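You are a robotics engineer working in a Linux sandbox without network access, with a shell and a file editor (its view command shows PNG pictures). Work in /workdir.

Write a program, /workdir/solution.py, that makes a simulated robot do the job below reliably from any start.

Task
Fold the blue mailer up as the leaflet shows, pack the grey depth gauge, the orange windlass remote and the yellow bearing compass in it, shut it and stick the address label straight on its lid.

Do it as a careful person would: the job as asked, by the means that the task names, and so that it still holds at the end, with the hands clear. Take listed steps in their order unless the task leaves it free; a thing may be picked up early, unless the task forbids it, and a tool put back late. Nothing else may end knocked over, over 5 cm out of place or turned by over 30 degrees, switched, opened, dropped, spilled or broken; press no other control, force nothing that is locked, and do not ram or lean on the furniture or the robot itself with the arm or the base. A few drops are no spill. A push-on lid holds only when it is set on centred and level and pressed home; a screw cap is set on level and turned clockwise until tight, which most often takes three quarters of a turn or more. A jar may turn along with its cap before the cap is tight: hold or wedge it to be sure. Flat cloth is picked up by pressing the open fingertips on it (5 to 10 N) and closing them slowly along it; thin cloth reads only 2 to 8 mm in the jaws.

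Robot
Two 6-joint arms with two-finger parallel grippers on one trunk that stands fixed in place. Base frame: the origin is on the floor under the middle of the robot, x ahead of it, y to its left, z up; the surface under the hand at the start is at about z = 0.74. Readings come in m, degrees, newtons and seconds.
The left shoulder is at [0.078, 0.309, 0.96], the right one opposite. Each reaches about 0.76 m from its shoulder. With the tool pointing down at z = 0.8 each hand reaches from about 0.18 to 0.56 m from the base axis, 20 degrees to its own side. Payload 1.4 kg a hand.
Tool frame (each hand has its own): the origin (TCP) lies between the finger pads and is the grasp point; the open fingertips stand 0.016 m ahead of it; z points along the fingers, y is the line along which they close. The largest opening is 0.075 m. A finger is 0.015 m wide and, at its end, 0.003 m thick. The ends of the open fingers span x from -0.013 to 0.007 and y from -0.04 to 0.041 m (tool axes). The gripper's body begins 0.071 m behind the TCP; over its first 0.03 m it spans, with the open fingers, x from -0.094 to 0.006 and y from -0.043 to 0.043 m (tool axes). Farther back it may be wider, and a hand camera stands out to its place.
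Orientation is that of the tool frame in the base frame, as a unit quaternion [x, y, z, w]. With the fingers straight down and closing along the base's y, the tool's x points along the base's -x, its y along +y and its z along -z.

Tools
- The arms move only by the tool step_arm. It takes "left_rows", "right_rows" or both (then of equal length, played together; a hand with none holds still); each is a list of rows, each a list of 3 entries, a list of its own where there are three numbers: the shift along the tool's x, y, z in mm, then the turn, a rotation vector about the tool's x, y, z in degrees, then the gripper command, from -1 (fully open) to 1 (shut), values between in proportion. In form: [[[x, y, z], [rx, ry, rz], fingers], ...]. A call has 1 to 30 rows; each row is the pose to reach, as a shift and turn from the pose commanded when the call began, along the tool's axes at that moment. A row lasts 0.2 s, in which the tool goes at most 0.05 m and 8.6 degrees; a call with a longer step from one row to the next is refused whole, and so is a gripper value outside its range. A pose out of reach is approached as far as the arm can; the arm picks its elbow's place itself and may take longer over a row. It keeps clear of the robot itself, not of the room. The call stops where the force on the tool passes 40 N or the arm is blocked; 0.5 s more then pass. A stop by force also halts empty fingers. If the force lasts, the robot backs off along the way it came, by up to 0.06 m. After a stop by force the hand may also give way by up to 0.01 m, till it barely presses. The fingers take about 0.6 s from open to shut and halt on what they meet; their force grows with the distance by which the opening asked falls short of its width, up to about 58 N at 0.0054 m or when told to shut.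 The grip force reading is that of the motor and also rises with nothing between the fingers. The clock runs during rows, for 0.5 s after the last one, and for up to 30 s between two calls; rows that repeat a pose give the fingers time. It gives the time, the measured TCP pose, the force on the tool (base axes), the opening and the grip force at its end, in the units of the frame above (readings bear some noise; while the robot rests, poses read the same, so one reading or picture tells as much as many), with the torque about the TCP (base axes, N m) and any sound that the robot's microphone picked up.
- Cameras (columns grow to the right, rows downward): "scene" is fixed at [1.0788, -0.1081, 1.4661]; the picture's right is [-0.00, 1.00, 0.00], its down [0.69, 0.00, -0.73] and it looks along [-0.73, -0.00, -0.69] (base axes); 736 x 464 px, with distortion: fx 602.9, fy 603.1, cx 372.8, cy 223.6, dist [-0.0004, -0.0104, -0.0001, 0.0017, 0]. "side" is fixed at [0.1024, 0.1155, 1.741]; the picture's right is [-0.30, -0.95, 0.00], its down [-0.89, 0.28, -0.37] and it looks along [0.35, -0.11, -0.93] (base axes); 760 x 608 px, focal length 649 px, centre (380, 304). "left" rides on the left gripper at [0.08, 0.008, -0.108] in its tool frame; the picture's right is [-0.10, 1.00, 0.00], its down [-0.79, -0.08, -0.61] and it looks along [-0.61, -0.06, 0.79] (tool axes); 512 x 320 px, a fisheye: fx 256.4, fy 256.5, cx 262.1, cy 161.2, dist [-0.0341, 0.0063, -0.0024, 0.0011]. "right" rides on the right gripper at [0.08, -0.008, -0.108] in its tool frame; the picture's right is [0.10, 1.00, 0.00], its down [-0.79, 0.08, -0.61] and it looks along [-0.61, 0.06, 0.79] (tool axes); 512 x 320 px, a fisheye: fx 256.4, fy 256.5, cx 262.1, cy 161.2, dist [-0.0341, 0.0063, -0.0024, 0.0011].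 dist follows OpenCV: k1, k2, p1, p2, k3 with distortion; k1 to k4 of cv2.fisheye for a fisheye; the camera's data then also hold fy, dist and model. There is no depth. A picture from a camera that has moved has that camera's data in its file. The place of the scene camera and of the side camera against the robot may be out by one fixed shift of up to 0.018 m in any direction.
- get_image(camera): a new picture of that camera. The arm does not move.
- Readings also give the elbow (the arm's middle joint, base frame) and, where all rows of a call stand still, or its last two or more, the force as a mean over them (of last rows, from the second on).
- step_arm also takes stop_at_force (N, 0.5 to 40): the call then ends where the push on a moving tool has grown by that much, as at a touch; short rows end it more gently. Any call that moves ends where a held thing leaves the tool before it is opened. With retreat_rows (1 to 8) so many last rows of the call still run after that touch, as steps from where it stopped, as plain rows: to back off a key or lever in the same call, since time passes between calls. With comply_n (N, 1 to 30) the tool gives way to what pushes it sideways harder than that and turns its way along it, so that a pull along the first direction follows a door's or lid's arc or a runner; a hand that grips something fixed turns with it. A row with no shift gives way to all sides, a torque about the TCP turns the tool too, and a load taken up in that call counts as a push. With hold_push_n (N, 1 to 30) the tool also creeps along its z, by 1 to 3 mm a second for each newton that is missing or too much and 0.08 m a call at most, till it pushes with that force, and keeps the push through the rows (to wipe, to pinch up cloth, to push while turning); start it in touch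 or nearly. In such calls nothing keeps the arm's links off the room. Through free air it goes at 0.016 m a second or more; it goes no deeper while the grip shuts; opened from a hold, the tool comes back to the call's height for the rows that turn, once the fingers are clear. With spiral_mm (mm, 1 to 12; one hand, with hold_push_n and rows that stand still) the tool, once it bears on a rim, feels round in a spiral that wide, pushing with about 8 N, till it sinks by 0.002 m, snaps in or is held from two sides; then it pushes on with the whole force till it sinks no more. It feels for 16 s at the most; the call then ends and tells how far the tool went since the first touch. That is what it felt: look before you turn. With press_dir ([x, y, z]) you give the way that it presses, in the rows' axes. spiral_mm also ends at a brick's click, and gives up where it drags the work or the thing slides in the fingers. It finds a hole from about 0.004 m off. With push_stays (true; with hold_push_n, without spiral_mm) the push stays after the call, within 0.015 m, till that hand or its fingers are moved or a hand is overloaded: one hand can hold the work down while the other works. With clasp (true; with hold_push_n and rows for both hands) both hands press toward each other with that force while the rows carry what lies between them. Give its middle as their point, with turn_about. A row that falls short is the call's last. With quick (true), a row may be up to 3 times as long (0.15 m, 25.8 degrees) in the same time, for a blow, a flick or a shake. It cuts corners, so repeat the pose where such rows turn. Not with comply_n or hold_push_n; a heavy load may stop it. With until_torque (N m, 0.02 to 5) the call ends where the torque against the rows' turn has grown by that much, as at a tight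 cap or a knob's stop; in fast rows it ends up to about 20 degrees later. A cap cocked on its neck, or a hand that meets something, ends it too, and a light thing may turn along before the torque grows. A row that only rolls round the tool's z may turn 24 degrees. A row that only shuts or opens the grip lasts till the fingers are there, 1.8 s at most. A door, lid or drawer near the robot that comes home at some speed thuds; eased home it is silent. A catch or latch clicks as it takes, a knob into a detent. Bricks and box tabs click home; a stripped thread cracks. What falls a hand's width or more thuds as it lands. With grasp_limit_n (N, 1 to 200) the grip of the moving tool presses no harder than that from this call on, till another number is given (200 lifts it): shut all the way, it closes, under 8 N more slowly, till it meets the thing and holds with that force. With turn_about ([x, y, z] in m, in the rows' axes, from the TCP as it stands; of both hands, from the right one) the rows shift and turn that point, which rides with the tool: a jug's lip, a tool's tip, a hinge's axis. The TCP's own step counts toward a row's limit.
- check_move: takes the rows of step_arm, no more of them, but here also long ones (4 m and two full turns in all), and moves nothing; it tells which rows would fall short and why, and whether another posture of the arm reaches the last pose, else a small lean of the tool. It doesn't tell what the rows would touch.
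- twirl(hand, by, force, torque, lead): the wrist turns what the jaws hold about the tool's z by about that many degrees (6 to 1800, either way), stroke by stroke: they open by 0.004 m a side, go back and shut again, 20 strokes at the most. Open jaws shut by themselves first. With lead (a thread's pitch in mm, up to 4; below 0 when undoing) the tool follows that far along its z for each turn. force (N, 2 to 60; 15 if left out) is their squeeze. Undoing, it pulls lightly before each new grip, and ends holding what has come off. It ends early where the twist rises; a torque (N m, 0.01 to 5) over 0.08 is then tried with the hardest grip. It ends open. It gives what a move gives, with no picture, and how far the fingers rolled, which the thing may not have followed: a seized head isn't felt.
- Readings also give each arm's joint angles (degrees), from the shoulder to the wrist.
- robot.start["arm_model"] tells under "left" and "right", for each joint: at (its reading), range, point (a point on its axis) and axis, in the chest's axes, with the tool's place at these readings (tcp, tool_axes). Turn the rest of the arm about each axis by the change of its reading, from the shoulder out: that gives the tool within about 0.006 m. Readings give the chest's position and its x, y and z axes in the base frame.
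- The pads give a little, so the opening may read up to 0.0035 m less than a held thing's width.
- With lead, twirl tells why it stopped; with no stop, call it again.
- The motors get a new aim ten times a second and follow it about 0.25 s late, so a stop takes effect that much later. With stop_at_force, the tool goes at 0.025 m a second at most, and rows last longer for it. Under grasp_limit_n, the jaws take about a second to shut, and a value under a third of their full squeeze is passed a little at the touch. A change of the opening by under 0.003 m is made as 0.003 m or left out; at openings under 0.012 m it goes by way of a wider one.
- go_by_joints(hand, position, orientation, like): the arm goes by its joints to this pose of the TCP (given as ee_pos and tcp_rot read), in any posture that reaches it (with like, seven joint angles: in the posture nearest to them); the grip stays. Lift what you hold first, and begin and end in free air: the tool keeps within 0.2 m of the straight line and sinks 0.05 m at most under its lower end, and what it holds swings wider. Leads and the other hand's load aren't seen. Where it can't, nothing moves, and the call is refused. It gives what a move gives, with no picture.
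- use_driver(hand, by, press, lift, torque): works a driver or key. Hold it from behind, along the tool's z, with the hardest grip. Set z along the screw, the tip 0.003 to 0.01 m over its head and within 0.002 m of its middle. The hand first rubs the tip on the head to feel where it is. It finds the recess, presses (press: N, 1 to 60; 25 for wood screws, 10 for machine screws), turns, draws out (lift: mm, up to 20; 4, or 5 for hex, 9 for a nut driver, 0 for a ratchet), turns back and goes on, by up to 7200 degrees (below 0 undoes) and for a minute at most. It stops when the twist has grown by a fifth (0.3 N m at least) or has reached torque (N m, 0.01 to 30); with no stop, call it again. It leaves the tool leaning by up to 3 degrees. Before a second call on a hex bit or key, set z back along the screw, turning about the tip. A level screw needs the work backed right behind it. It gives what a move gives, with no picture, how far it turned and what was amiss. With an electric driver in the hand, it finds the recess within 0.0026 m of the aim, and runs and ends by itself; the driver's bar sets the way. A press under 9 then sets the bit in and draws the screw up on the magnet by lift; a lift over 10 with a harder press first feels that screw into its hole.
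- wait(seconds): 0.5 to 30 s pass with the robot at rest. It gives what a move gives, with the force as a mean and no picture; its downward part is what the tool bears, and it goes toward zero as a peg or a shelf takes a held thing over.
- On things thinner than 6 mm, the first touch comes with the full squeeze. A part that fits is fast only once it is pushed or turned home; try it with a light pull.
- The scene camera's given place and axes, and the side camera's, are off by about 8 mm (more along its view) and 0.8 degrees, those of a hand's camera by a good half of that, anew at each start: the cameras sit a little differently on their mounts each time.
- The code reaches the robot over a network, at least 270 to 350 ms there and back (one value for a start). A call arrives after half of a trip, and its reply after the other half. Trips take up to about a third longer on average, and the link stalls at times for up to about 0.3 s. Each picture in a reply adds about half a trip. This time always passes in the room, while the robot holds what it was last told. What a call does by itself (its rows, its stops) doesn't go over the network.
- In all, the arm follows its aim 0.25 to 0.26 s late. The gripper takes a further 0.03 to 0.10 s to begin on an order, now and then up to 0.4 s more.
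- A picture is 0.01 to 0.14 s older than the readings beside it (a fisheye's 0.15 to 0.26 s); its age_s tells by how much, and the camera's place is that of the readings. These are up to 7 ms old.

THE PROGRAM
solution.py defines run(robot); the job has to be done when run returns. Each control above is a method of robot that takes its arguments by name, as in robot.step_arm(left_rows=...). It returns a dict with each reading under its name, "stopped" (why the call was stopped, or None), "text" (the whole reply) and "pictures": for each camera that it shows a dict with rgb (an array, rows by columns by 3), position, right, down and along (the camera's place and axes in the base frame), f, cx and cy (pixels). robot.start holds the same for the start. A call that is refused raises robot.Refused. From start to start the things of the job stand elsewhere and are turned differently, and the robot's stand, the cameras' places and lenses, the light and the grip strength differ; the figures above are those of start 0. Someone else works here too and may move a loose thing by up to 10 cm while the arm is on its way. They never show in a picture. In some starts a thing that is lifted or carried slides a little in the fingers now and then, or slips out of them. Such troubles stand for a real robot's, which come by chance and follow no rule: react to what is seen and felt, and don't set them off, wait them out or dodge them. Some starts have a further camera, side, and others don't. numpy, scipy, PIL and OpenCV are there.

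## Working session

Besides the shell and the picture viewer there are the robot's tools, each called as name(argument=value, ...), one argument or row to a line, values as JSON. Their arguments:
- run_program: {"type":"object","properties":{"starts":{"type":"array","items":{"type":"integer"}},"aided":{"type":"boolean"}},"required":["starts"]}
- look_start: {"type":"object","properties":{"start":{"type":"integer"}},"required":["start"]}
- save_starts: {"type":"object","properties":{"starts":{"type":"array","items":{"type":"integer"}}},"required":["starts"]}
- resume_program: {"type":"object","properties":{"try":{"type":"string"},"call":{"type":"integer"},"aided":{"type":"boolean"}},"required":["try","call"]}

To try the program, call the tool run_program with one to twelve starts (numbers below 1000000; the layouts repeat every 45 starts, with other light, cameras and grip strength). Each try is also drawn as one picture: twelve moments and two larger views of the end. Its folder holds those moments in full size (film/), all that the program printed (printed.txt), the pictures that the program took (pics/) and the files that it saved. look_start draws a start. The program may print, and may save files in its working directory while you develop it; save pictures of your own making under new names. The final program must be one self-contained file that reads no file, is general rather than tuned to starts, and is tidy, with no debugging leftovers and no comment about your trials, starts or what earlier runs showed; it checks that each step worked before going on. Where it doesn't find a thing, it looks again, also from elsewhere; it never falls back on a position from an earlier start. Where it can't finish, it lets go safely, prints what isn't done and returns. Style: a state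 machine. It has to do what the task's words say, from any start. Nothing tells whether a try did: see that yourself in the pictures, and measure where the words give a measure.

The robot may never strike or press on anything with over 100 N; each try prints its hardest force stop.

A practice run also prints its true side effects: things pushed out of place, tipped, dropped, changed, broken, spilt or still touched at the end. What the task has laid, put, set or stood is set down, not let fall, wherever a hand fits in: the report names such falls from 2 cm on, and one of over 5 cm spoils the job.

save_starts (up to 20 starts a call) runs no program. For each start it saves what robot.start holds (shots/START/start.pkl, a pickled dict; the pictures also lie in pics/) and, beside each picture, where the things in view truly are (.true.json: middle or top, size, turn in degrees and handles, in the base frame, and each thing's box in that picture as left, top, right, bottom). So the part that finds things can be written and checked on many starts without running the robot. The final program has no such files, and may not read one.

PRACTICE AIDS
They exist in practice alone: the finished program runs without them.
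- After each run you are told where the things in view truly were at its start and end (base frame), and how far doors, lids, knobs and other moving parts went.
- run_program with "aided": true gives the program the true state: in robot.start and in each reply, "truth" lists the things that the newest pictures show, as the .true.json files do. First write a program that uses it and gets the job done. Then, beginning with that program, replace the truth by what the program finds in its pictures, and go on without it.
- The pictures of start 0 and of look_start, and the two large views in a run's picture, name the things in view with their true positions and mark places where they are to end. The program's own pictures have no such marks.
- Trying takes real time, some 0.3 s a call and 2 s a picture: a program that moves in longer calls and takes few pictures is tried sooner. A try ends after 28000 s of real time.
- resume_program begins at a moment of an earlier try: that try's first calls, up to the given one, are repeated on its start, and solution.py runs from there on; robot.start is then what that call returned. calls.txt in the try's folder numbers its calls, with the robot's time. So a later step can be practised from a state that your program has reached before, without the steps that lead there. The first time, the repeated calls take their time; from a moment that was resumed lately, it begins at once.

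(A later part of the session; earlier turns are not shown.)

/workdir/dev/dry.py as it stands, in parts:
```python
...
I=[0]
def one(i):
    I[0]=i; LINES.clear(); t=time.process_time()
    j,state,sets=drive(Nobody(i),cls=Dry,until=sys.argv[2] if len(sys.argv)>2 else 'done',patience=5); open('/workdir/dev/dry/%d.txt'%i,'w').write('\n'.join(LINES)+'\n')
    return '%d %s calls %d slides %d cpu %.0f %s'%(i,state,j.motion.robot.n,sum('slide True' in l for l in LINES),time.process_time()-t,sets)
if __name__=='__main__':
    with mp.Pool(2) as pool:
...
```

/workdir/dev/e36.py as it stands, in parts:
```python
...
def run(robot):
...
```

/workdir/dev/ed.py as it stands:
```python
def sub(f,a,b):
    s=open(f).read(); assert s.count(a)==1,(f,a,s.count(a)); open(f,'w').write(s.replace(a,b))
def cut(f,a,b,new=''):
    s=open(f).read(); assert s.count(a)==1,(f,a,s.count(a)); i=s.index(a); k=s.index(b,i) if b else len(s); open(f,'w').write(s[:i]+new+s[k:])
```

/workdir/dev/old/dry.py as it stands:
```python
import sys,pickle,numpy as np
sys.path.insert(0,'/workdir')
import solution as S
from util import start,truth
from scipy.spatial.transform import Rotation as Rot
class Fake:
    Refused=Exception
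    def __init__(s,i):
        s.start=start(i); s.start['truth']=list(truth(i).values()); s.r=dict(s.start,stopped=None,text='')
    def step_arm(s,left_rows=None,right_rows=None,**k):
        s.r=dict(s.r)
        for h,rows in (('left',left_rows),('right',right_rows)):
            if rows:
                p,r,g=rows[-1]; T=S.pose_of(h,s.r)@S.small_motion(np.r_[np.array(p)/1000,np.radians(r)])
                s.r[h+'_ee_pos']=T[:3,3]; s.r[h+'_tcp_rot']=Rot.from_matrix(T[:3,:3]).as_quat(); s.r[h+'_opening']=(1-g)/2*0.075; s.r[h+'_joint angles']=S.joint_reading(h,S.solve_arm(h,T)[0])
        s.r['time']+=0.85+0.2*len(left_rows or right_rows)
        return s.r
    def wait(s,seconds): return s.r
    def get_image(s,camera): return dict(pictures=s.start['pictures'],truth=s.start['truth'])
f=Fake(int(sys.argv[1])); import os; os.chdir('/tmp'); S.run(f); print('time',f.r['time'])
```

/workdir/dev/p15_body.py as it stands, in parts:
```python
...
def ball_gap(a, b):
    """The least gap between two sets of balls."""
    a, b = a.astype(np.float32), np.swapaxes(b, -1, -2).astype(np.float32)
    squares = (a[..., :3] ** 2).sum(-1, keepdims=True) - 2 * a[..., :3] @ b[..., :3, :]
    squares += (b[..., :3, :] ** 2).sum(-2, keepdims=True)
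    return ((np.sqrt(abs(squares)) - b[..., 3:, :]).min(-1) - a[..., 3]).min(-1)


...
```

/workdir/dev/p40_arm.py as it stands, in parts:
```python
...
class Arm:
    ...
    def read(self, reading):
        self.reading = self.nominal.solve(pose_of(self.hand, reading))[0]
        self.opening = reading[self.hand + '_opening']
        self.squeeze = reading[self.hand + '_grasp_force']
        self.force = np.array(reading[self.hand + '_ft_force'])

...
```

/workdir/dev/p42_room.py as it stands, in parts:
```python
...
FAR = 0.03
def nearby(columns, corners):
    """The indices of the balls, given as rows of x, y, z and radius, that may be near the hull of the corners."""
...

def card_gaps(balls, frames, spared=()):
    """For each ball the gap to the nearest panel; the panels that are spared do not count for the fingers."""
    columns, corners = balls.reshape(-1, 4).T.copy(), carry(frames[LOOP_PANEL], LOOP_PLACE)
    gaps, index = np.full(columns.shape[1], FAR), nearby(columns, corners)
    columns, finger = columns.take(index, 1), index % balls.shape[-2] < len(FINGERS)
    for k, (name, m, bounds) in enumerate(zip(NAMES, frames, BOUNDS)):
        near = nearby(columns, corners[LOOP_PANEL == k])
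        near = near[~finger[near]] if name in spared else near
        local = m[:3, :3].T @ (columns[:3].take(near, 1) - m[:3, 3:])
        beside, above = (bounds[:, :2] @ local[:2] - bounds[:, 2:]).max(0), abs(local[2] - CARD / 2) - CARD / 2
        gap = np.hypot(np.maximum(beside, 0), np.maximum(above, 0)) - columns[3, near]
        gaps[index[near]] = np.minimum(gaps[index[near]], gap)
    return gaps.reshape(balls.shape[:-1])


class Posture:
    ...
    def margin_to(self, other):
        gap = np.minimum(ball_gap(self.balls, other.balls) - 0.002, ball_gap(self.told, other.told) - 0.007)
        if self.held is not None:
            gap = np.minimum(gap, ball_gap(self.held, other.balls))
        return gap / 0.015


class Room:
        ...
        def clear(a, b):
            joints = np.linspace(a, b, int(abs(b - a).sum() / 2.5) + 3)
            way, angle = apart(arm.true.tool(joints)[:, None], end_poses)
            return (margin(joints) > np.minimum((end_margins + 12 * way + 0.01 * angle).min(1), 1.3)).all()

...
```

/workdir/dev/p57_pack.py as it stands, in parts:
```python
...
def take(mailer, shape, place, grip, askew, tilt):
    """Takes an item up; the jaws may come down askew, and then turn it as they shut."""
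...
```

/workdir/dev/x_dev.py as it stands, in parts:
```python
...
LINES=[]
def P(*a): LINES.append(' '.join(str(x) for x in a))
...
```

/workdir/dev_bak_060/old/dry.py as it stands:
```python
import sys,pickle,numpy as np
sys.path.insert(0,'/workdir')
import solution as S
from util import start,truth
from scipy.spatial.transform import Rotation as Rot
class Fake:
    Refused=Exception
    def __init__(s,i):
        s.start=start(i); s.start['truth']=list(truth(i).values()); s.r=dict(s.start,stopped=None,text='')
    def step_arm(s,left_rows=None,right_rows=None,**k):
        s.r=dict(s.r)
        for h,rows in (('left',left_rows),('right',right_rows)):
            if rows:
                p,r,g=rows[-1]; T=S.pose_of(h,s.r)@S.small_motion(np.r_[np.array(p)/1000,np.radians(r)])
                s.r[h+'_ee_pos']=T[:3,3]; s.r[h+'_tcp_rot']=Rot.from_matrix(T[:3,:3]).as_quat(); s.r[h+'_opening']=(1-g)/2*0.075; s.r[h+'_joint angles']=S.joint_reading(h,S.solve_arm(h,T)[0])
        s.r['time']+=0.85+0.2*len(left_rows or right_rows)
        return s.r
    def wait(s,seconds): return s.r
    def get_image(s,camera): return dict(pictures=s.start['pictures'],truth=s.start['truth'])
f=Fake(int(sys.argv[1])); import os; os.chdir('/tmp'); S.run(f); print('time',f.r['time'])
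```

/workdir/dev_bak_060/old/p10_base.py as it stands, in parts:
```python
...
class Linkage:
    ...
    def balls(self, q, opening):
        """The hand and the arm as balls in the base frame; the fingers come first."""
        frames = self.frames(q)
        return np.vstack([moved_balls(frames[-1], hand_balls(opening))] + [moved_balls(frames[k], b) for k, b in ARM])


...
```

```bash
cd /workdir/dev; cat p70_job.py; cat lib.py
```

```text
# ---------------------------------------------------------------- the job

LABELLING = [(-0.028, 0.028), (-100, 100), (0, 40), EITHER, EITHER, (8, 40)]


class Job(Hands):
    """The states of the job. Each either finds its work done or does one step of it, and names the next state."""

    def __init__(self, robot):
        super().__init__(robot)
        self.places = {}  # of the board, the leaflet, the label and the items that are not packed
        self.packed, self.front_top = [], 148
        self.grip = None  # the tool's pose in the frame of what it carries

    def note(self, name, place):
        """Keeps a thing's place, and the hands away from it."""
        self.places[name] = place
        if name == 'board':
            foot = on_table(spot_of(place) - (0, 0, 180 * round(yaw_of(place) / 180)))
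            self.places[name] = shift(0, 0, BOARD_TOP - TABLE) @ foot
            self.room.add(name, foot, (*BOARD.half, BOARD_TOP - TABLE))
            self.room.add('basket', foot @ shift(0.07, 0.25, 0), (0.23, 0.15, 0.1))
        elif name == 'leaflet':
            self.room.add(name, place @ shift(-0.003, 0, 0) @ LEAFLET_BOX, (0.1, 0.23, 0.16))
        elif name == 'label':
            self.room.add('feeder', on_table(spot_of(place @ shift(FEEDER[0], 0, 0))), (0.06, 0.06, FEEDER_TOP - TABLE))
            self.room.add(name, place, (*LABEL.half, 0.001))
        else:
            self.room.add(name, place, (*ITEMS[name].half, ITEMS[name].height))

    def ground_at(self, place):
        """The level and the shades of what an item would lie on there."""
        if (abs(carry(inverse(self.places['board']), place[:3, 3])[:2]) < BOARD.half).all():
            return BOARD_TOP, ('green',)
        if depth_inside('floor', carry(inverse(self.mailer.place), place[:3, 3])) > 0:
            return TABLE + CARD, ('blue',)
        return TABLE, GROUND

    def sight(self, name, views):
        """Looks for a thing where it was, and then everywhere; tells whether the views show it."""
        shape, level = {'board': (BOARD, BOARD_TOP), 'label': (LABEL, FEEDER_TOP)}.get(name) or (ITEMS[name], BOARD_TOP)
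        for place in [self.places[name]] * (name in self.places) + [None]:
            place, other = search(views, shape, level)[0] if place is None else place.copy(), None
            if name in ITEMS:
                place[2, 3], other = self.ground_at(place)
            place, match = refine(views, shape, place, (0.01, 0.01, 10), self.random, card=self.mailer.frames(),
                                  other=('dark', 'wood') if name == 'label' else other)
            if match > 0.42:
                self.note(name, place)
                return True
        return False

    def seek_out(self, name, hand):
        """Looks for a thing from near by, and if need be from other places."""
        for wander in (0, 0.04, 0.1, 0.2):
            point = self.places[name][:3, 3] + wander * unit(self.random.normal(size=3) * (1, 1, 0))
            if self.sight(name, [self.behold(hand, point)] + (self.eyes.views(*self.eyes.fixed) if wander else [])):
                return
        raise Setback(f'the {name} is not to be seen')

    def approach(self, name, errand):
        """Takes a hand to the start of its errand at a loose thing, looks at that again, and gives the manoeuvre."""
        first, before = errand()['hover'][0], self.places[name]
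        self.travel(errand.hand, first.pose, first.told)
        seen = self.sight(name, self.eyes.views(errand.hand, 'scene'))
        way, angle = apart(before, self.places[name])
        if not seen or way > 0.012 or angle > 10:
            raise Setback(f'the {name} is not where it was')
        self.room.remove(name)
        steps = errand()
        self.motion.move(errand.hand, steps['hover'])
        self.motion.settle([errand.hand])
        return steps

    def survey(self):
        self.find_blank()
        self.calibrate()
        return 'find the things'

    def find_things(self):
        middle = self.mailer.place[:3, 3]
        near = [self.behold(hand, middle + (0.17, 0.22 * s, 0), unit(2 * X - Z)) for hand, s in SIDE.items()]
        views = self.look(near + self.eyes.views(*self.eyes.fixed)).views
        leaflet, score = search(views[:2], LEAFLET, TABLE, 0.003, 2, yaws=(-14, 15),
                                region=(middle[0] + 0.22, middle[0] + 0.55, middle[1] - 0.45, middle[1] + 0.45))
        if score > 0.45:
            self.note('leaflet', leaflet)
        for name in ('board', 'label', *ITEMS):
            if not self.sight(name, views):
                raise Setback(f'the {name} is not to be seen')
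        self.wish = vector(0.385, min(self.places['board'][1, 3] - 0.34, -0.06), 5)
        return 'crease the flaps'

    def crease_flaps(self):
        """Creases the inner walls, so that a finger fits under them, and stands the back ears up."""
        folds = self.mailer.folds
        inners = [side + ' inner' for side in SIDE if folds[side + ' inner'] < 9]
        ears = sorted((side + ' back ear' for side in ('right', 'left') if folds[side + ' back ear'] < 76), key=lambda name: -folds[name])
        for name in inners:
            if not ears or (folds[ears[0]] < 6 and self.choose(self.pinching(name, (-0.012, 0.012)))[0] > TIGHT):
                self.pinch(name, (-0.012, 0.012))
                return 'crease the flaps'
        if not ears:
            return 'lift the back'
        if folds[ears[0]] < 6:
            self.pinch(max(ears, key=lambda name: min(self.choose(self.pinching(name, (0.075, 0.104)))[0], ROOMY)), (0.075, 0.104))
        else:
            self.push_over(ears[0], (0.075, 0.104), 148, 15)
        return 'crease the flaps'

    def hoisting(self, tops, end=None):
        return [option for top in tops for side in ('right', 'left')
                for option in self.cranking(side + ' back ear', 'back', [top], BACK_EAR_GRIP, [side], end)]

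    def lift_back(self):
        """Creases the back wall, which lifts the lid off the table."""
        back = self.mailer.folds['back']
        if back > 35:
            return 'fold the front'
        self.crank_over('back', self.hoisting([78] if back > 18 else [78, 58]), dict.fromkeys(['back'] + self.handles(), 3))
        return 'lift the back'

    def fold_front(self):
        front = self.mailer.folds['front']
        if front > 85.5:
            return 'fold the ears'
        if front < 6:
            self.pinch('front', (-0.085, 0.085))
        else:
            self.front_top = min(self.front_top + (88 - front) / 0.6, 156) if front > 70 else 148
            self.push_over('front', (-0.085, 0.085), self.front_top, 21)
        return 'fold the front'

    def fold_ears(self):
        for name in [side + part for part in (' front ear', ' back ear') for side in ('right', 'left')]:
            angle, along = self.mailer.folds[name], (-0.112, -0.085) if 'front' in name else (0.085, 0.112)
            if not 76 < angle < 97:
                options = self.cranking(name, name, [147 if angle < 90 else 86], [along, (0.02, 0.045), (-130, 130), EITHER],
                                        hands_for(name), 85)
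                self.crank_over(name, options, {name: 3}, 25)
                return 'fold the ears'
        return 'lock the first wall'

    def lock_first_wall(self):
        """One hand raises the back wall by its ear and holds it, while the other rolls the far side wall in."""
        if self.locked:
            return 'lock the second wall'
        options = [[hoist, self.rolling(OTHER[hoist.hand], {'back': 90})] for hoist, in self.hoisting([92], 92)]
        worker, steps = self.begin(options, self.bearing_down(), dict.fromkeys(['back'] + self.handles(), 3))
        hand, side, last = worker.hand, OTHER[worker.hand], steps['work'][-1]
        self.grasp(hand, steps, 200)
        self.unsure = {'back': (30, 90)}
        self.motion.move(hand, steps['work'])
        self.motion.move(hand, [Step(last.pose, CARD, -8 * Z, told=0, moment=last.moment)] * 2)
        self.mailer = self.mailer.folded({'back': 89})
        self.let_go()
        self.letting_go = hand, steps['leave']
        self.look(self.eyes.views(side, 'scene'), doubts={'back': 3, 'lid': 3})
        if self.mailer.folds['back'] < 84:
            raise Setback('the back wall is not upright')
        roller = self.plan(self.rolling(side), self.posture(hand))
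        if roller.margin < 0.05:
            raise Setback('there is no room to roll the side wall in')
        self.roll_in(side, self.arrive(roller, {side + ' inner': 3}))
        return 'lock the first wall'

    def lock_second_wall(self):
        self.wish = vector(0.37, min(self.places['board'][1, 3] - 0.23, 0), 0)
        if len(self.locked) == 2:
            return 'fetch an item'
        side = OTHER[self.locked[0]]
        self.roll_in(side, self.begin([[self.rolling(side)]], self.bearing_down(), {side + ' inner': 3})[1])
        return 'lock the second wall'

    @property
    def item(self):
        """The item that is to be packed next."""
        return next((name for name in ITEMS if name not in self.packed), None)

    def laying(self, grip, cant, spin):
        shape = ITEMS[self.item]
        slot = self.mailer.place @ shift(*SLOTS[self.item], CARD) @ frame(turn(Z, spin if shape.turns == 1 else 90 + 90 * sign(spin)))
        return lay(self.mailer, shape, slot, grip, cant)

    def fetch_item(self):
        name = self.item
        if name is None:
            return 'fold the lid flaps'
        self.park('right')
        self.seek_out(name, 'left')
        self.room.remove(name)
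        shape, round_one = ITEMS[name], ITEMS[name].turns == 1
        along = 0.4 * shape.half[0] * (not round_one)
        bounds = [(-along, along), (-45, 45), EITHER, (-180, 180) if round_one else (-32, 32), (-8, 8)]

        def taking(place, *p):
            return take(self.mailer, shape, place, item_grip(shape, *p[:3]), *p[3:])

        def packing(*p):
            return fetching(taking(self.places[name], *p[:5]), self.laying(item_grip(shape, *p[:3]), *p[5:]))

        def nudging(*p):
            after, steps = nudge(self.mailer, shape, self.places[name], *p[:6])
            steps.margins = [self.room.gaps(moved_balls(shift(0, 0, 0.02) @ after, item_balls(shape) - (0, 0, 0.009, 0))).min(-1) / 0.004 + 1]
            return fetching(steps, taking(after, *p[6:]))

        if self.choose(either(SIDE, lambda *p: taking(self.places[name], *p), bounds))[0] < 0.3:
            pusher = self.plan(Errand('left', nudging, [(0, 3.99), (-0.75, 0.75), (0.015, 0.04)] + ANY_LEAN + bounds), self.parked('right'))
            if pusher.margin > 0.05:
                steps = self.approach(name, pusher)
                self.motion.move('left', steps['enter'] + steps['work'] + steps['leave'], speed=0.006)
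                self.note(name, nudge(self.mailer, shape, self.places[name], *pusher.numbers[:6])[0])
                return 'fetch an item'
        worker = self.prepare(either(SIDE, packing, bounds + [(-12, 12), (-180, 180)]))[0]
        self.park(OTHER[worker.hand])
        steps = self.approach(name, worker)
        self.grasp(worker.hand, steps, 25, 2 * shape.half[1] - 0.008)
        self.carrier, self.grip = worker.hand, item_grip(shape, *worker.numbers[:3])
        self.motion.move(worker.hand, steps['lift'], speed=0.015)
        return 'lay the item'

    def lay_item(self):
        name, hand = self.item, self.carrier
        shape = ITEMS[name]
        if self.arms[hand].opening < 2 * shape.half[1] - 0.008:
            self.carrier = None
            print(f'The {name} has slipped out of the fingers.')
            return 'fetch an item'
        self.park(OTHER[hand])
        worker = self.plan(Errand(hand, lambda *p: self.laying(self.grip, *p), [(-12, 12), (-180, 180)]), self.posture(OTHER[hand]))
        steps = self.arrive(worker, held=moved_balls(inverse(self.grip), item_balls(shape)))
        self.motion.move(hand, steps['lower'], speed=0.012)
        self.carrier, self.places[name] = None, steps['lower'][-1].pose @ inverse(self.grip)
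        self.motion.move(hand, steps['leave'], speed=0.012, slips=3)
        self.places[name] = shift(0, 0, CARD) @ on_table(spot_of(self.places[name]))
        if not self.sight(name, self.eyes.views(hand)):
            self.seek_out(name, hand)
        if self.ground_at(self.places[name])[1] == ('blue',):
            self.room.remove(name)
            self.packed.append(name)
        return 'fetch an item'

    def fold_lid_flaps(self):
        folds = self.mailer.folds
        for name in ('right wing', 'left wing'):
            if folds[name] < 35:
                options = self.cranking(name, name, (110, 98), [(0.15, 0.235), (0.015, 0.048), (-100, 100), EITHER], [name.split()[0]], gap=0.018)
                self.crank_over(name, options, {name: 3, 'lid': 3})
                return 'fold the lid flaps'
            if folds[name] < 83:
                self.squeeze_over(name, 158)
                return 'fold the lid flaps'
        if folds['tuck'] > 36:
            return 'shut the lid'
        options = self.cranking('tuck', 'tuck', (90, 80), [(-0.08, 0.08), (0.012, 0.05), (-110, 110), EITHER], SIDE, gap=0.018)
        self.crank_over('tuck', options, {'tuck': 3, 'lid': 3})
        return 'fold the lid flaps'

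    def labelling(self):
        def build(across, askew, pitch, flip, about, slope):
            shut = self.mailer.folded({'lid': 90, 'tuck': 90})
            steps = fetching(peel(shut, self.places['label'], across, askew, pitch, flip),
                             apply_label(shut, label_grip(across, askew, pitch, flip), pitch, about, slope))
            steps.liking = steps.liking - (pitch / 50) ** 2 - (askew / 150) ** 2
            return steps

        self.room.remove('label')
        return Errand('right', build, LABELLING)

    def shut_lid(self):
        """One hand leads the tuck behind the front wall, while the other bears on the lid and then presses it home."""
        if self.mailer.folds['lid'] > 83:
            return 'peel the label'

        def steadying(worker):
            return Errand(OTHER[worker.hand], lambda *p: steady(self.mailer, *p),
                          [(worker.numbers[0] - 0.015, worker.numbers[0] + 0.015), (-180, 180), (-45, 45), (-45, 45)])

        options = either(SIDE, lambda *p: lead_tuck(self.mailer, *p), [(-0.03, 0.03), (-15, 25), (25, 65), (-35, 35), EITHER])
        worker, helper = self.prepare([option + [self.labelling()] for option in options], steadying)
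        hand, other = worker.hand, helper.hand
        self.park(other)
        steps = self.arrive(worker, {'tuck': 3, 'lid': 3})
        start, ready = self.mailer, helper()['hover'][0]
        self.unsure = {'lid': (0, 92), 'tuck': (40, 100)}
        self.motion.move(hand, steps['enter'], speed=0.012)
        self.motion.move(hand, steps['tip'], speed=0.008)
        self.mailer = steps['tip'][-1].card
        self.travel(other, ready.pose, 0)
        self.look(self.eyes.views(*SIDE, 'scene'), 0.006, 2, {'lid': 4, 'tuck': 4})
        self.mailer = start.at(self.mailer.place)
        steps, holds = worker(), helper()
        self.mailer = holds['lead'][-1].card
        self.motion.move(other, holds['hover'] + holds['enter'], speed=0.01)
        self.motion.follow({hand: steps['lead'], other: holds['lead']}, speed=0.005)
        self.motion.play({hand: steps['leave'], other: holds['hold']}, speed=0.005)
        self.motion.move(other, holds['press'], speed=0.005)
        self.motion.wait(10)
        self.motion.move(other, holds['leave'], speed=0.008)
        self.mailer, self.unsure = holds['leave'][-1].card, {'lid': (50, 92)}
        self.park(other)
        self.verify(hand, {})
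        return 'shut the lid'

    def peel_label(self):
        self.park('left')
        self.seek_out('label', 'right')
        worker = self.prepare([[self.labelling()]])[0]
        steps = self.approach('label', worker)
        self.motion.move('right', steps['enter'], speed=0.01)
        self.motion.settle(['right'])
        self.motion.move('right', steps['shut'], grasp_limit_n=200)
        self.motion.move('right', steps['lift'], speed=0.006)
        self.carrier, self.grip = 'right', worker.numbers[:4]
        return 'lay the label'

    def lay_label(self):
        pitch = self.grip[2]
        worker = self.plan(Errand('right', lambda *p: apply_label(self.mailer, label_grip(*self.grip), pitch, *p), LABELLING[4:]),
                           self.posture('left'))
        held = moved_balls(inverse(label_point(-pitch) @ label_grip(*self.grip)), vector([0, 0.03, 0.03], [0, -0.02, 0.02], 0, 0.015))
        self.travel('right', shift(0, 0, 0.04) @ worker()['hover'][0].pose, 0, held, settle=False)
        self.look([self.behold('left', carry(self.mailer.place, LABEL_SPOT), -Y), self.eyes.view('scene')])
        steps = worker()
        self.motion.move('right', steps['hover'])
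        self.motion.settle(['right'])
        self.motion.move('right', steps['lower'], speed=0.006)
        self.carrier = None
        self.motion.move('right', [step for step in steps['leave'] for _ in range(2)], speed=0.006, slips=3)
        return 'press the label'

    def press_label(self):
        self.park('left')
        spot = self.mailer.place @ shift(*LABEL_SPOT)
        views = self.look([self.behold('right', spot[:3, 3]), self.eyes.view('scene')]).views
        place, match = refine(views, LABEL, self.mailer.place @ shift(*LABEL_SPOT), (0.02, 0.02, 15), self.random, other=('blue',))
        if match < 0.42:
            raise Setback('the label is not on the lid')
        on_lid = inverse(self.mailer.place) @ place
        worker, steps = self.begin(either(('right', 'left'), lambda *p: dab(self.mailer, self.mailer.place @ on_lid, *p), [EITHER, (-30, 30)]))
        self.motion.move(worker.hand, steps['work'] + steps['leave'], speed=0.012)
        self.unsure = {'lid': (50, 92)}
        self.verify(worker.hand, {})
        return 'clear away'

    def clear_away(self):
        for hand in SIDE:
            self.park(hand)
        return 'done'


# state: (what it does, how often it may be entered)
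STATES = {
    'survey': (Job.survey, 4),
    'find the things': (Job.find_things, 4),
    'crease the flaps': (Job.crease_flaps, 18),
    'lift the back': (Job.lift_back, 8),
    'fold the front': (Job.fold_front, 10),
    'fold the ears': (Job.fold_ears, 10),
    'lock the first wall': (Job.lock_first_wall, 6),
    'lock the second wall': (Job.lock_second_wall, 6),
    'fetch an item': (Job.fetch_item, 20),
    'lay the item': (Job.lay_item, 12),
    'fold the lid flaps': (Job.fold_lid_flaps, 14),
    'shut the lid': (Job.shut_lid, 6),
    'peel the label': (Job.peel_label, 5),
    'lay the label': (Job.lay_label, 4),
    'press the label': (Job.press_label, 4),
    'clear away': (Job.clear_away, 3),
}
from util import *
import time
for f in sorted(glob.glob('/workdir/dev/p[0-7][0-9]_*.py'))+['/workdir/dev/x_dev.py']: exec(compile(open(f).read(),f,'exec'))
def true_mailer(T):
    m=[t for t in T if t['name']=='blue mailer'][0]
    return Mailer(frame(turn(Z,m['yaw']+90),(m['centre'][0],m['centre'][1],0.74)),{SHORT(t['name']):t['now'] for t in T if 'now' in t})
def overlay(view,mailer,scale=1,im=None):
    im=cv2.resize(view.rgb,None,fx=scale,fy=scale,interpolation=cv2.INTER_CUBIC) if im is None else im
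    i,p,o,b=visible_edges(view,mailer.frames())
    for a,bb in zip((view.project(p)+0.5)*scale-0.5,b): cv2.circle(im,tuple(int(v) for v in a.round()),0 if scale<2 else 1,(255,0,255) if bb else (255,255,0),-1)
    return im
def tile(ims,n,name='a'):
    h=max(i.shape[0] for i in ims); w=max(i.shape[1] for i in ims)
    ims=[np.pad(i,((0,h-i.shape[0]),(0,w-i.shape[1]),(0,0))) for i in ims]
    while len(ims)%n: ims.append(0*ims[0])
    save(name,np.vstack([np.hstack(ims[j:j+n]) for j in range(0,len(ims),n)]))
def draw(steps,axes=(0,2),scale=1100,W=300,H=330,centre=(0.02,0.13),every=1):
    ims=[]
    for s in steps[::every]:
        if s.card is None: continue
        im=np.full((H,W,3),255,np.uint8); B=inverse(s.card.place)
        px=lambda p:np.stack([(p[...,axes[0]]-centre[0])*scale+W/2,H/2-(p[...,axes[1]]-centre[1])*scale],-1).round().astype(np.int32)
        for n,m in zip(NAMES,s.card.frames()):
            o=PANELS[n][3]; cv2.polylines(im,[px(carry(B@m,vector(o[:,0],o[:,1],CARD/2)))],True,(0,0,255) if n in s.touch else(160,160,220),1)
        for b in moved_balls(B@s.pose,SHUT_HAND+scaled(JAW,s.opening)[...,None]*(0,.5,0,0)): cv2.circle(im,tuple(int(v) for v in px(b)),max(1,int(b[3]*scale)),(60,60,60),1)
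        a=carry(B,s.at); cv2.line(im,tuple(int(v) for v in px(a)),tuple(int(v) for v in px(a+turned(B,s.force)*0.01)),(255,0,0),2)
        cv2.putText(im,'%.0f'%(1000*s.opening),(3,14),0,0.5,(0,0,0),1); ims.append(im)
    return ims
def folder(run): return glob.glob('/workdir/runs/%s*'%run)[0]
class Replay:
    start={}; truth={}; fresh={}; n=0
    def __init__(s,pics): s.pics=pics
    def get_image(s,camera): return dict(pictures={camera:s.pics[camera]})
def logs(run):
    L=pickle.load(open(folder(run)+'/log.pkl','rb'))
    for l in L: l['run']=run
    return L
def picture(l): return l.get('pic') or loadpic(glob.glob('%s/pics/%03d_%s.png'%(folder(l['run']),l['n'],l['cam']))[0])
def replay(l):
    j=thaw(l['state'],Replay({l['cam']:picture(l)})); j.eyes.__dict__.setdefault('last',{}); return j,j.eyes.view(l['cam'])
def worst(j,h,M,n=3,other=None):
    a=j.arms[h]; R=[]
    for part,steps in M.parts.items():
        for k,s in enumerate(steps):
            if s.card is None: continue
            q=a.true.solve(s.pose)[0]; Q=Posture(a,q[None],np.array([s.opening]),s.yielding(a.true.frames(q))[None]); m=j.room.margins(Q,s.card.frames(),other,s.touch)[0]
            R.append((round(float(m.min()),2),part,k,m.round(1).tolist(),q.round().tolist()))
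    for r in sorted(R)[:n]: print('   ',*r)
```

```bash
cd /workdir/dev
python3 - <<'EOF'
from ed import *
s=open('dry.py').read()
s=s.replace("def one(i):\n    I[0]=i; LINES.clear(); t=time.process_time()\n","def one(i):\n    I[0]=i; LINES.clear(); t=time.process_time(); OUT[0]=open('/workdir/dev/dry/%d.txt'%i,'w')\n")
s=s.replace("; open('/workdir/dev/dry/%d.txt'%i,'w').write('\\n'.join(LINES)+'\\n')","")
s=s.replace("I=[0]\n","I=[0]; OUT=[None]\ndef P(*a): LINES.append(' '.join(str(x) for x in a)); print(LINES[-1],file=OUT[0],flush=True)\nimport lib; lib.P=P; lib.refine=refine; lib.freeze=freeze; lib.PEEK=False\n")
open('dry.py','w').write(s)
EOF
cat util.py | head -30
export OMP_NUM_THREADS=1 OPENBLAS_NUM_THREADS=1; timeout 150 python3 dry.py "[14]"; cat dry/14.txt | cut -c1-200
```

```text
import json,glob,pickle,os
import numpy as np, cv2
from scipy.spatial.transform import Rotation as Rot
np.set_printoptions(precision=4,suppress=True,linewidth=200)
def truth(i):
    T={}
    for f in glob.glob(f'/workdir/shots/{i}/pics/*.true.json'):
        for t in json.load(open(f))['things']: T[t['name']]=t
    return T
def start(i): return pickle.load(open(f'/workdir/shots/{i}/start.pkl','rb'))
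def loadpic(path):
    d=json.load(open(path[:-4]+'.json'))
    d={k:(np.array(v) if isinstance(v,list) else v) for k,v in d.items()}
    d['rgb']=cv2.imread(path)[:,:,::-1].copy()
    return d
def save(name,rgb): cv2.imwrite('/workdir/v/'+name+'.png',np.ascontiguousarray(rgb[:,:,::-1]) if rgb.ndim==3 else rgb)
def gam(im,g=0.6): return (255*(im/255.)**g).astype(np.uint8)
def proj(c,P):
    R=np.array([c['right'],c['down'],c['along']]); X=(np.asarray(P)-c['position'])@R.T
    fx=c['f']; fy=c.get('fy',fx); d=c.get('dist')
    if c.get('model')=='fisheye':
        r=np.hypot(X[...,0],X[...,1])+1e-12; t=np.arctan2(r,X[...,2]); t2=t*t
        s=t*(1+t2*(d[0]+t2*(d[1]+t2*(d[2]+t2*d[3]))))/r
        x,y=X[...,0]*s,X[...,1]*s
    else:
        x,y=X[...,0]/X[...,2],X[...,1]/X[...,2]
        if d is not None:
            r2=x*x+y*y; k=1+r2*(d[0]+r2*(d[1]+r2*d[4]))
            x,y=x*k+2*d[2]*x*y+d[3]*(r2+2*x*x), y*k+d[2]*(r2+2*y*y)+2*d[3]*x*y
    return np.stack([fx*x+c['cx'],fy*y+c['cy']],-1)
# 0 survey t0 cpu0 | 
# 0 crease the flaps t0 cpu0 | 
  choose 0.9 l [-0.012, 0.81, -5.704, 38.821]  1s
  choose 0.9 l [-0.012, 0.779, -5.131, 38.794]  1s
# 8 crease the flaps t0 cpu3 | 
  choose 0.9 r [-0.012, -0.636, -26.051, 36.311]  1s
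  choose 0.9 r [-0.012, -0.333, -26.17, 36.346]  1s
# 16 crease the flaps t0 cpu5 | 
  choose 0.9 r [0.075, -0.231, -14.442, 38.721]  1s
  choose 0.9 l [0.077, 0.83, -18.354, 31.0]  1s
  choose 0.9 r [0.075, -0.458, -14.375, 38.749]  1s
# 23 crease the flaps t0 cpu8 | 
  choose 0.9 r [0.099, 0.017, 7.0, -18.048, -29.155, -38.312, -18.148, 4.827]  help 1.9 [0.18, 0.05, 8.27, -34.98] 12s
# 44 crease the flaps t0 cpu20 | 
  choose 0.9 l [0.075, 0.4, -18.06, 31.0]  1s
  choose 0.9 l [0.075, 0.621, -18.101, 31.0]  1s
# 52 crease the flaps t0 cpu23 | 
  choose 0.8 l [0.081, 0.016, 2.211, 22.998, -2.492, -17.101, 39.025, -19.034]  help 1.9 [-0.02, -0.05, 12.79, -9.44] 12s
# 73 crease the flaps t0 cpu34 | 
# 73 lift the back t0 cpu34 | 
  choose 1.2 l [0.101, 0.041, 3.575, -0.213]  help 1.8 [-0.01, -0.05, 47.22, -36.63] 11s
# 86 lift the back t0 cpu46 | 
  choose 1.6 r [0.09, 0.041, 23.955, 0.388]  help 1.6 [-0.02, 0.06, -69.45, -28.89] 5s
# 99 lift the back t0 cpu51 | 
# 99 fold the front t0 cpu51 | 
  choose 0.9 r [-0.085, -0.93, 0.404, 31.45]  1s
# 107 fold the front t0 cpu52 | 
  choose 0.8 r [-0.072, 0.017, 81.751, 21.52, -10.109, 83.27, 12.881, -25.46]  help 1.6 [0.04, 0.03, -9.98, -12.55] 12s
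# 129 fold the front t0 cpu64 | 
# 129 fold the ears t0 cpu64 | 
  choose 1.5 r [-0.105, 0.035, -82.228, 0.965]  help 1.8 [-0.01, 0.15, -81.04, -22.2] 9s
# 142 fold the ears t0 cpu73 | 
  choose -0.1 r [-0.112, 0.027, 107.682, -0.83] [2.  2.  2.  1.9 2.  0.4 0.9 2.1] help -0.1 [0.04, 0.14, 47.15, 35.27] 24s
  station 0.9 (0.387 -0.021 -15) l 2s
  choose 1.7 r [0.101, 0.039, 34.273, 0.479]  3s
  slide True (0.387 -0.021 -15) -> (0.387 -0.021 -15)
  choose 0.9 l [-0.106, 0.033, 77.676, -0.859]  help 1.9 [-0.02, -0.15, 106.09, -37.12] 9s
# 161 fold the ears t0 cpu112 | 
# 161 lock the first wall t0 cpu112 | 
  choose 0.8 l [0.109, 0.022, -33.059, -0.417]  help 1.6 [-0.03, -0.15, 85.75, -40.0] 8s
# 189 lock the first wall t0 cpu125 | 
# 189 lock the second wall t0 cpu125 | 
  choose -0.7 l [0.014, 0.012, 40.0, 10.0, -32.325, -45.145, -0.031] [ 3.8  2.   2.  -0.7  1.8  0.8 -0.7] 2s
  station 0.8 (0.369 -0.030 0) l 4s
  choose 1.5 r [-0.034, 0.022, -17.556, -0.087]  2s
  slide True (0.369 -0.030 0) -> (0.369 -0.030 0)
```

```bash
cd /workdir/dev; export OMP_NUM_THREADS=1 OPENBLAS_NUM_THREADS=1; cat > prof.py <<'EOF'
import sys; sys.argv=['dry.py','[14]','fold the front']
import cProfile,pstats
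import dry
cProfile.run('print(dry.one(14))','prof.out')
pstats.Stats('prof.out').sort_stats('tottime').print_stats(16)
EOF
timeout 300 python3 prof.py | cut -c1-150
```

```text
14 fold the front calls 99 slides 0 cpu 48 []
Mon Dec 28 16:14:09 2026    prof.out

         3410567 function calls (3410529 primitive calls) in 48.071 seconds

   Ordered by: internal time
   List reduced from 476 to 16 due to restriction <16>

   ncalls  tottime  percall  cumtime  percall filename:lineno(function)
     2881   26.463    0.009   36.716    0.013 /workdir/dev/p15_body.py:47(ball_gap)
   135150    7.363    0.000    7.363    0.000 {method 'reduce' of 'numpy.ufunc' objects}
   143126    3.327    0.000    3.327    0.000 {built-in method builtins.abs}
    35282    1.616    0.000    2.217    0.000 /workdir/dev/p42_room.py:11(nearby)
    23413    1.222    0.000    1.453    0.000 /workdir/dev/p15_body.py:35(moved_balls)
    21868    0.971    0.000    1.638    0.000 /workdir/dev/p10_base.py:38(turn)
     1357    0.747    0.001    2.320    0.002 /workdir/dev/p42_room.py:20(card_gaps)
     2800    0.500    0.000    1.458    0.001 /workdir/dev/p15_body.py:40(arm_balls)
    32180    0.496    0.000    0.506    0.000 /workdir/dev/p10_base.py:33(cross)
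    28651    0.434    0.000    0.440    0.000 /workdir/dev/p10_base.py:55(turned)
    13570    0.397    0.000    0.636    0.000 /workdir/dev/p15_body.py:55(box_gaps)
      762    0.353    0.000   35.215    0.046 /workdir/dev/p42_room.py:45(margin_to)
     7360    0.307    0.000    1.647    0.000 /workdir/dev/p10_base.py:130(frames)
    21797    0.230    0.000    0.350    0.000 /workdir/dev/p10_base.py:45(frame)
    35282    0.199    0.000    0.199    0.000 {method 'nonzero' of 'numpy.ndarray' objects}
    54280    0.192    0.000    0.240    0.000 /workdir/dev/p15_body.py:56(<genexpr>)
```

```bash
cd /workdir/dev; export OMP_NUM_THREADS=1 OPENBLAS_NUM_THREADS=1; python3 - <<'EOF'
from ed import *
sub('p42_room.py','''def card_gaps(balls, frames, spared=()):''','''def clearance(balls, others):
    """The least gap between each of a stack of sets of balls and one other set."""
    if others.ndim > 2:
        return ball_gap(balls, others)
    columns = balls.reshape(-1, 4).T.astype(np.float32, order='C')
    gaps = np.full(columns.shape[1], 2 * FAR)
    for radius in np.unique(others[:, 3]):
        centres = others[others[:, 3] == radius, :3].astype(np.float32)
        near = nearby(columns, np.vstack([centres - radius, centres + radius]))
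        own = columns.take(near, 1)
        squares = (np.c_[-2 * centres, (centres ** 2).sum(1)] @ np.vstack([own[:3], np.ones_like(own[0])])).min(0)
        gaps[near] = np.minimum(gaps[near], np.sqrt(abs(squares + (own[:3] ** 2).sum(0))) - radius - own[3])
    return gaps.reshape(balls.shape[:-1]).min(-1)


def card_gaps(balls, frames, spared=()):''')
sub('p42_room.py','''np.minimum(ball_gap(self.balls, other.balls) - 0.002, ball_gap(self.told, other.told) - 0.007)''','''np.minimum(clearance(self.balls, other.balls) - 0.002, clearance(self.told, other.told) - 0.007)''')
sub('p42_room.py','''ball_gap(self.held, other.balls)''','''clearance(self.held, other.balls)''')
EOF
timeout 300 python3 prof.py | cut -c1-150; grep choose dry/14.txt | tail -4
```

```text
14 fold the front calls 99 slides 0 cpu 16 []
Mon Dec 28 16:14:48 2026    prof.out

         5646275 function calls (5646237 primitive calls) in 15.924 seconds

   Ordered by: internal time
   List reduced from 488 to 16 due to restriction <16>

   ncalls  tottime  percall  cumtime  percall filename:lineno(function)
    61190    3.416    0.000    4.548    0.000 /workdir/dev/p42_room.py:11(nearby)
   260118    1.768    0.000    1.768    0.000 {method 'reduce' of 'numpy.ufunc' objects}
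    23413    1.154    0.000    1.355    0.000 /workdir/dev/p15_body.py:35(moved_balls)
    21868    0.887    0.000    1.457    0.000 /workdir/dev/p10_base.py:38(turn)
     1357    0.703    0.001    2.186    0.002 /workdir/dev/p42_room.py:35(card_gaps)
     1524    0.646    0.000    4.200    0.003 /workdir/dev/p42_room.py:20(clearance)
     1357    0.582    0.000    1.716    0.001 /workdir/dev/p15_body.py:47(ball_gap)
     2800    0.455    0.000    1.339    0.000 /workdir/dev/p15_body.py:40(arm_balls)
    32180    0.440    0.000    0.449    0.000 /workdir/dev/p10_base.py:33(cross)
    61190    0.402    0.000    0.402    0.000 {method 'nonzero' of 'numpy.ndarray' objects}
    28651    0.394    0.000    0.400    0.000 /workdir/dev/p10_base.py:55(turned)
    13570    0.369    0.000    0.591    0.000 /workdir/dev/p15_body.py:55(box_gaps)
     7360    0.275    0.000    1.446    0.000 /workdir/dev/p10_base.py:130(frames)
   219326    0.267    0.000    0.267    0.000 {built-in method builtins.abs}
    21797    0.214    0.000    0.319    0.000 /workdir/dev/p10_base.py:45(frame)


  choose 0.9 l [0.075, 0.621, -18.101, 31.0]  1s
  choose 0.8 l [0.081, 0.016, 2.211, 22.998, -2.492, -17.101, 39.025, -19.034]  help 1.9 [-0.02, -0.05, 12.79, -9.44] 2s
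  choose 1.2 l [0.101, 0.041, 3.575, -0.213]  help 1.8 [-0.01, -0.05, 47.22, -36.63] 4s
  choose 1.6 r [0.09, 0.041, 23.955, 0.388]  help 1.6 [-0.02, 0.06, -69.45, -28.89] 1s
```

```bash
cd /workdir/dev; export OMP_NUM_THREADS=1 OPENBLAS_NUM_THREADS=1; timeout 400 python3 dry.py "[14,19]"; sed -n '/second wall/,$p' dry/14.txt | cut -c1-220
```

```text
14 fold the lid flaps calls 331 slides 8 cpu 216 ['284 fold the lid flaps: there is no room for the hands', '292 fold the lid flaps: there is no room for the hands', '303 fold the lid flaps: there is no room for the hands', '313 fold the lid flaps: there is no room for the hands', '322 fold the lid flaps: there is no room for the hands', '331 fold the lid flaps: there is no room for the hands']
19 fold the lid flaps calls 353 slides 11 cpu 218 ['207 lock the second wall: no free way for the right hand', '315 fold the lid flaps: there is no room for the hands', '325 fold the lid flaps: there is no room for the hands', '335 fold the lid flaps: there is no room for the hands', '343 fold the lid flaps: there is no room for the hands', '353 fold the lid flaps: there is no room for the hands']
# 189 lock the second wall t0 cpu39 | 
  choose -0.7 l [0.014, 0.012, 40.0, 10.0, -32.325, -45.145, -0.031] [ 3.8  2.   2.  -0.7  1.8  0.8 -0.7] 2s
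  station 0.8 (0.369 -0.030 0) l 4s
  choose 1.5 r [-0.034, 0.022, -17.556, -0.087]  2s
  slide True (0.369 -0.030 0) -> (0.369 -0.030 0)
  choose 0.8 l [0.007, 0.013, -2.033, 43.752, -23.866, -27.33, -0.032]  help 0.9 [-0.03, 0.03, -15.78, -0.89] 4s
# 217 lock the second wall t0 cpu50 | 
# 217 fetch an item t0 cpu50 | 
  choose 0.9 l [0.015, -45.0, -0.546, -21.094, -0.016]  0s
  choose 0.6 l [0.014, -40.332, -0.543, -19.346, 1.561, -10.816, 142.474] [0.7 1.8 2.  0.6 1.9 0.6 1.9] 1s
# 224 lay the item t0 cpu52 | 
# 229 fetch an item t0 cpu53 | 
  choose 0.9 l [-0.017, -29.494, -0.765, 0.032, 0.012]  0s
  choose 0.9 l [0.006, -29.851, -0.644, -2.392, -0.015, -0.213, 71.658]  1s
# 236 lay the item t0 cpu55 | 
# 241 fetch an item t0 cpu56 | 
  choose 0.9 l [0.0, -27.964, 0.968, 94.534, 0.001]  0s
  choose 0.6 l [0.0, -43.049, -0.446, -85.908, -0.022, 6.939, 155.376] [2.9 2.  2.  0.9 2.  0.6 2.4] 2s
# 247 lay the item t0 cpu58 | 
# 251 fetch an item t0 cpu58 | 
# 251 fold the lid flaps t0 cpu58 | 
  choose 0.8 r [0.215, 0.026, 25.379, 0.022]  help 0.8 [-0.03, 0.04, -13.34, -0.7] 5s
# 264 fold the lid flaps t0 cpu63 | 
  choose 0.9 r [0.189, 0.042, 33.558, 0.0, -0.594]  help 0.9 [-0.03, 0.02, -13.76, -0.5] 2s
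# 277 fold the lid flaps t0 cpu65 | 
  choose -0.5 l [0.181, 0.039, -18.794, -0.961] [0.9 2.  2.  1.9 2.  2.  1.6 1.6] help -0.5 [-0.03, 0.02, -13.64, -0.95] 10s
  station 1.7 (0.370 -0.000 0) l 2s
  choose 1.5 l [-0.034, 0.022, -17.005, -0.232]  5s
  slide True (0.370 -0.000 0) -> (0.370 -0.000 0)
  choose 0.0 l [0.21, 0.038, -40.644, -0.197] [3.  2.  2.  1.9 2.  2.  1.9 1.7] help 0.0 [-0.01, 0.04, -46.0, -0.53] 9s
  SETBACK 284 there is no room for the hands fold_lid_flaps/crank_over/begin/prepare
# 286 fold the lid flaps t0 cpu91 | 
  choose 0.0 l [0.21, 0.042, -48.999, -0.169] [2.8 2.  2.  1.9 2.  1.1 1.6 1.8] help 0.0 [-0.01, 0.04, -46.0, -0.41] 9s
  station 1.6 (0.370 -0.000 0) l 1s
  choose 1.5 l [-0.034, 0.024, -17.004, -0.934]  5s
  slide True (0.370 -0.000 0) -> (0.370 -0.000 0)
  choose -0.5 l [0.211, 0.035, -44.0, -0.37] [3.  2.  2.  1.9 2.  1.7 1.9 1.7] help -0.5 [0.03, 0.04, -46.0, -0.39] 9s
  SETBACK 292 there is no room for the hands fold_lid_flaps/crank_over/begin/prepare
# 295 fold the lid flaps t0 cpu116 | 
  choose 0.0 l [0.19, 0.042, -29.066, -0.94] [1.8 2.  2.  1.9 2.  2.  1.7 1.8] help 0.0 [-0.01, 0.04, -46.0, -0.99] 10s
  station 1.6 (0.370 0.000 0) l 1s
  choose 1.2 l [-0.034, 0.031, -15.717, -0.755]  5s
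  slide True (0.370 0.000 0) -> (0.370 0.000 0)
  choose 0.0 l [0.207, 0.042, -44.909, -0.691] [2.9 2.  2.  1.9 2.  2.  1.6 1.7] help 0.0 [-0.01, 0.04, -46.0, -0.19] 9s
  SETBACK 303 there is no room for the hands fold_lid_flaps/crank_over/begin/prepare
# 306 fold the lid flaps t0 cpu141 | 
  choose 0.0 l [0.208, 0.04, -46.088, -1.0] [2.9 2.  2.  1.9 2.  1.7 2.  1.7] help 0.0 [-0.01, 0.04, -46.0, -0.45] 9s
  station 1.6 (0.370 -0.000 0) l 1s
  choose 1.6 l [-0.034, 0.022, -17.249, -0.326]  5s
  slide True (0.370 -0.000 0) -> (0.370 -0.000 0)
  choose 0.0 l [0.213, 0.028, -39.963, -0.205] [3.1 2.  2.  1.9 2.  1.8 1.9 1.6] help 0.0 [-0.01, 0.04, -46.0, -0.45] 9s
  SETBACK 313 there is no room for the hands fold_lid_flaps/crank_over/begin/prepare
# 315 fold the lid flaps t0 cpu166 | 
  choose 0.0 l [0.191, 0.041, -31.207, -0.151] [2.1 2.  2.  1.9 2.  2.  1.9 1.6] help 0.0 [-0.01, 0.04, -46.0, -0.69] 9s
  station 1.7 (0.370 0.000 -0) l 1s
  choose 1.6 l [-0.034, 0.022, -17.223, -0.908]  4s
  slide True (0.370 0.000 -0) -> (0.370 0.000 -0)
  choose 0.0 l [0.211, 0.035, -39.455, -0.778] [3.  2.  2.  1.9 2.  2.  1.8 1.7] help 0.0 [-0.01, 0.04, -46.0, -0.47] 9s
  SETBACK 322 there is no room for the hands fold_lid_flaps/crank_over/begin/prepare
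# 325 fold the lid flaps t0 cpu191 | 
  choose 0.0 l [0.209, 0.035, -43.305, -0.544] [3.  2.  2.  1.9 2.  1.8 2.1 1.6] help 0.0 [-0.01, 0.04, -46.0, -0.96] 9s
  station 1.6 (0.370 0.000 -0) l 1s
  choose 1.5 l [-0.034, 0.022, -17.027, -0.196]  5s
  slide True (0.370 0.000 -0) -> (0.370 0.000 -0)
  choose 0.0 l [0.212, 0.035, -46.001, -0.653] [2.9 2.  2.  1.9 2.  1.1 1.6 1.8] help 0.0 [-0.01, 0.04, -46.0, -0.98] 9s
  SETBACK 331 there is no room for the hands fold_lid_flaps/crank_over/begin/prepare
```

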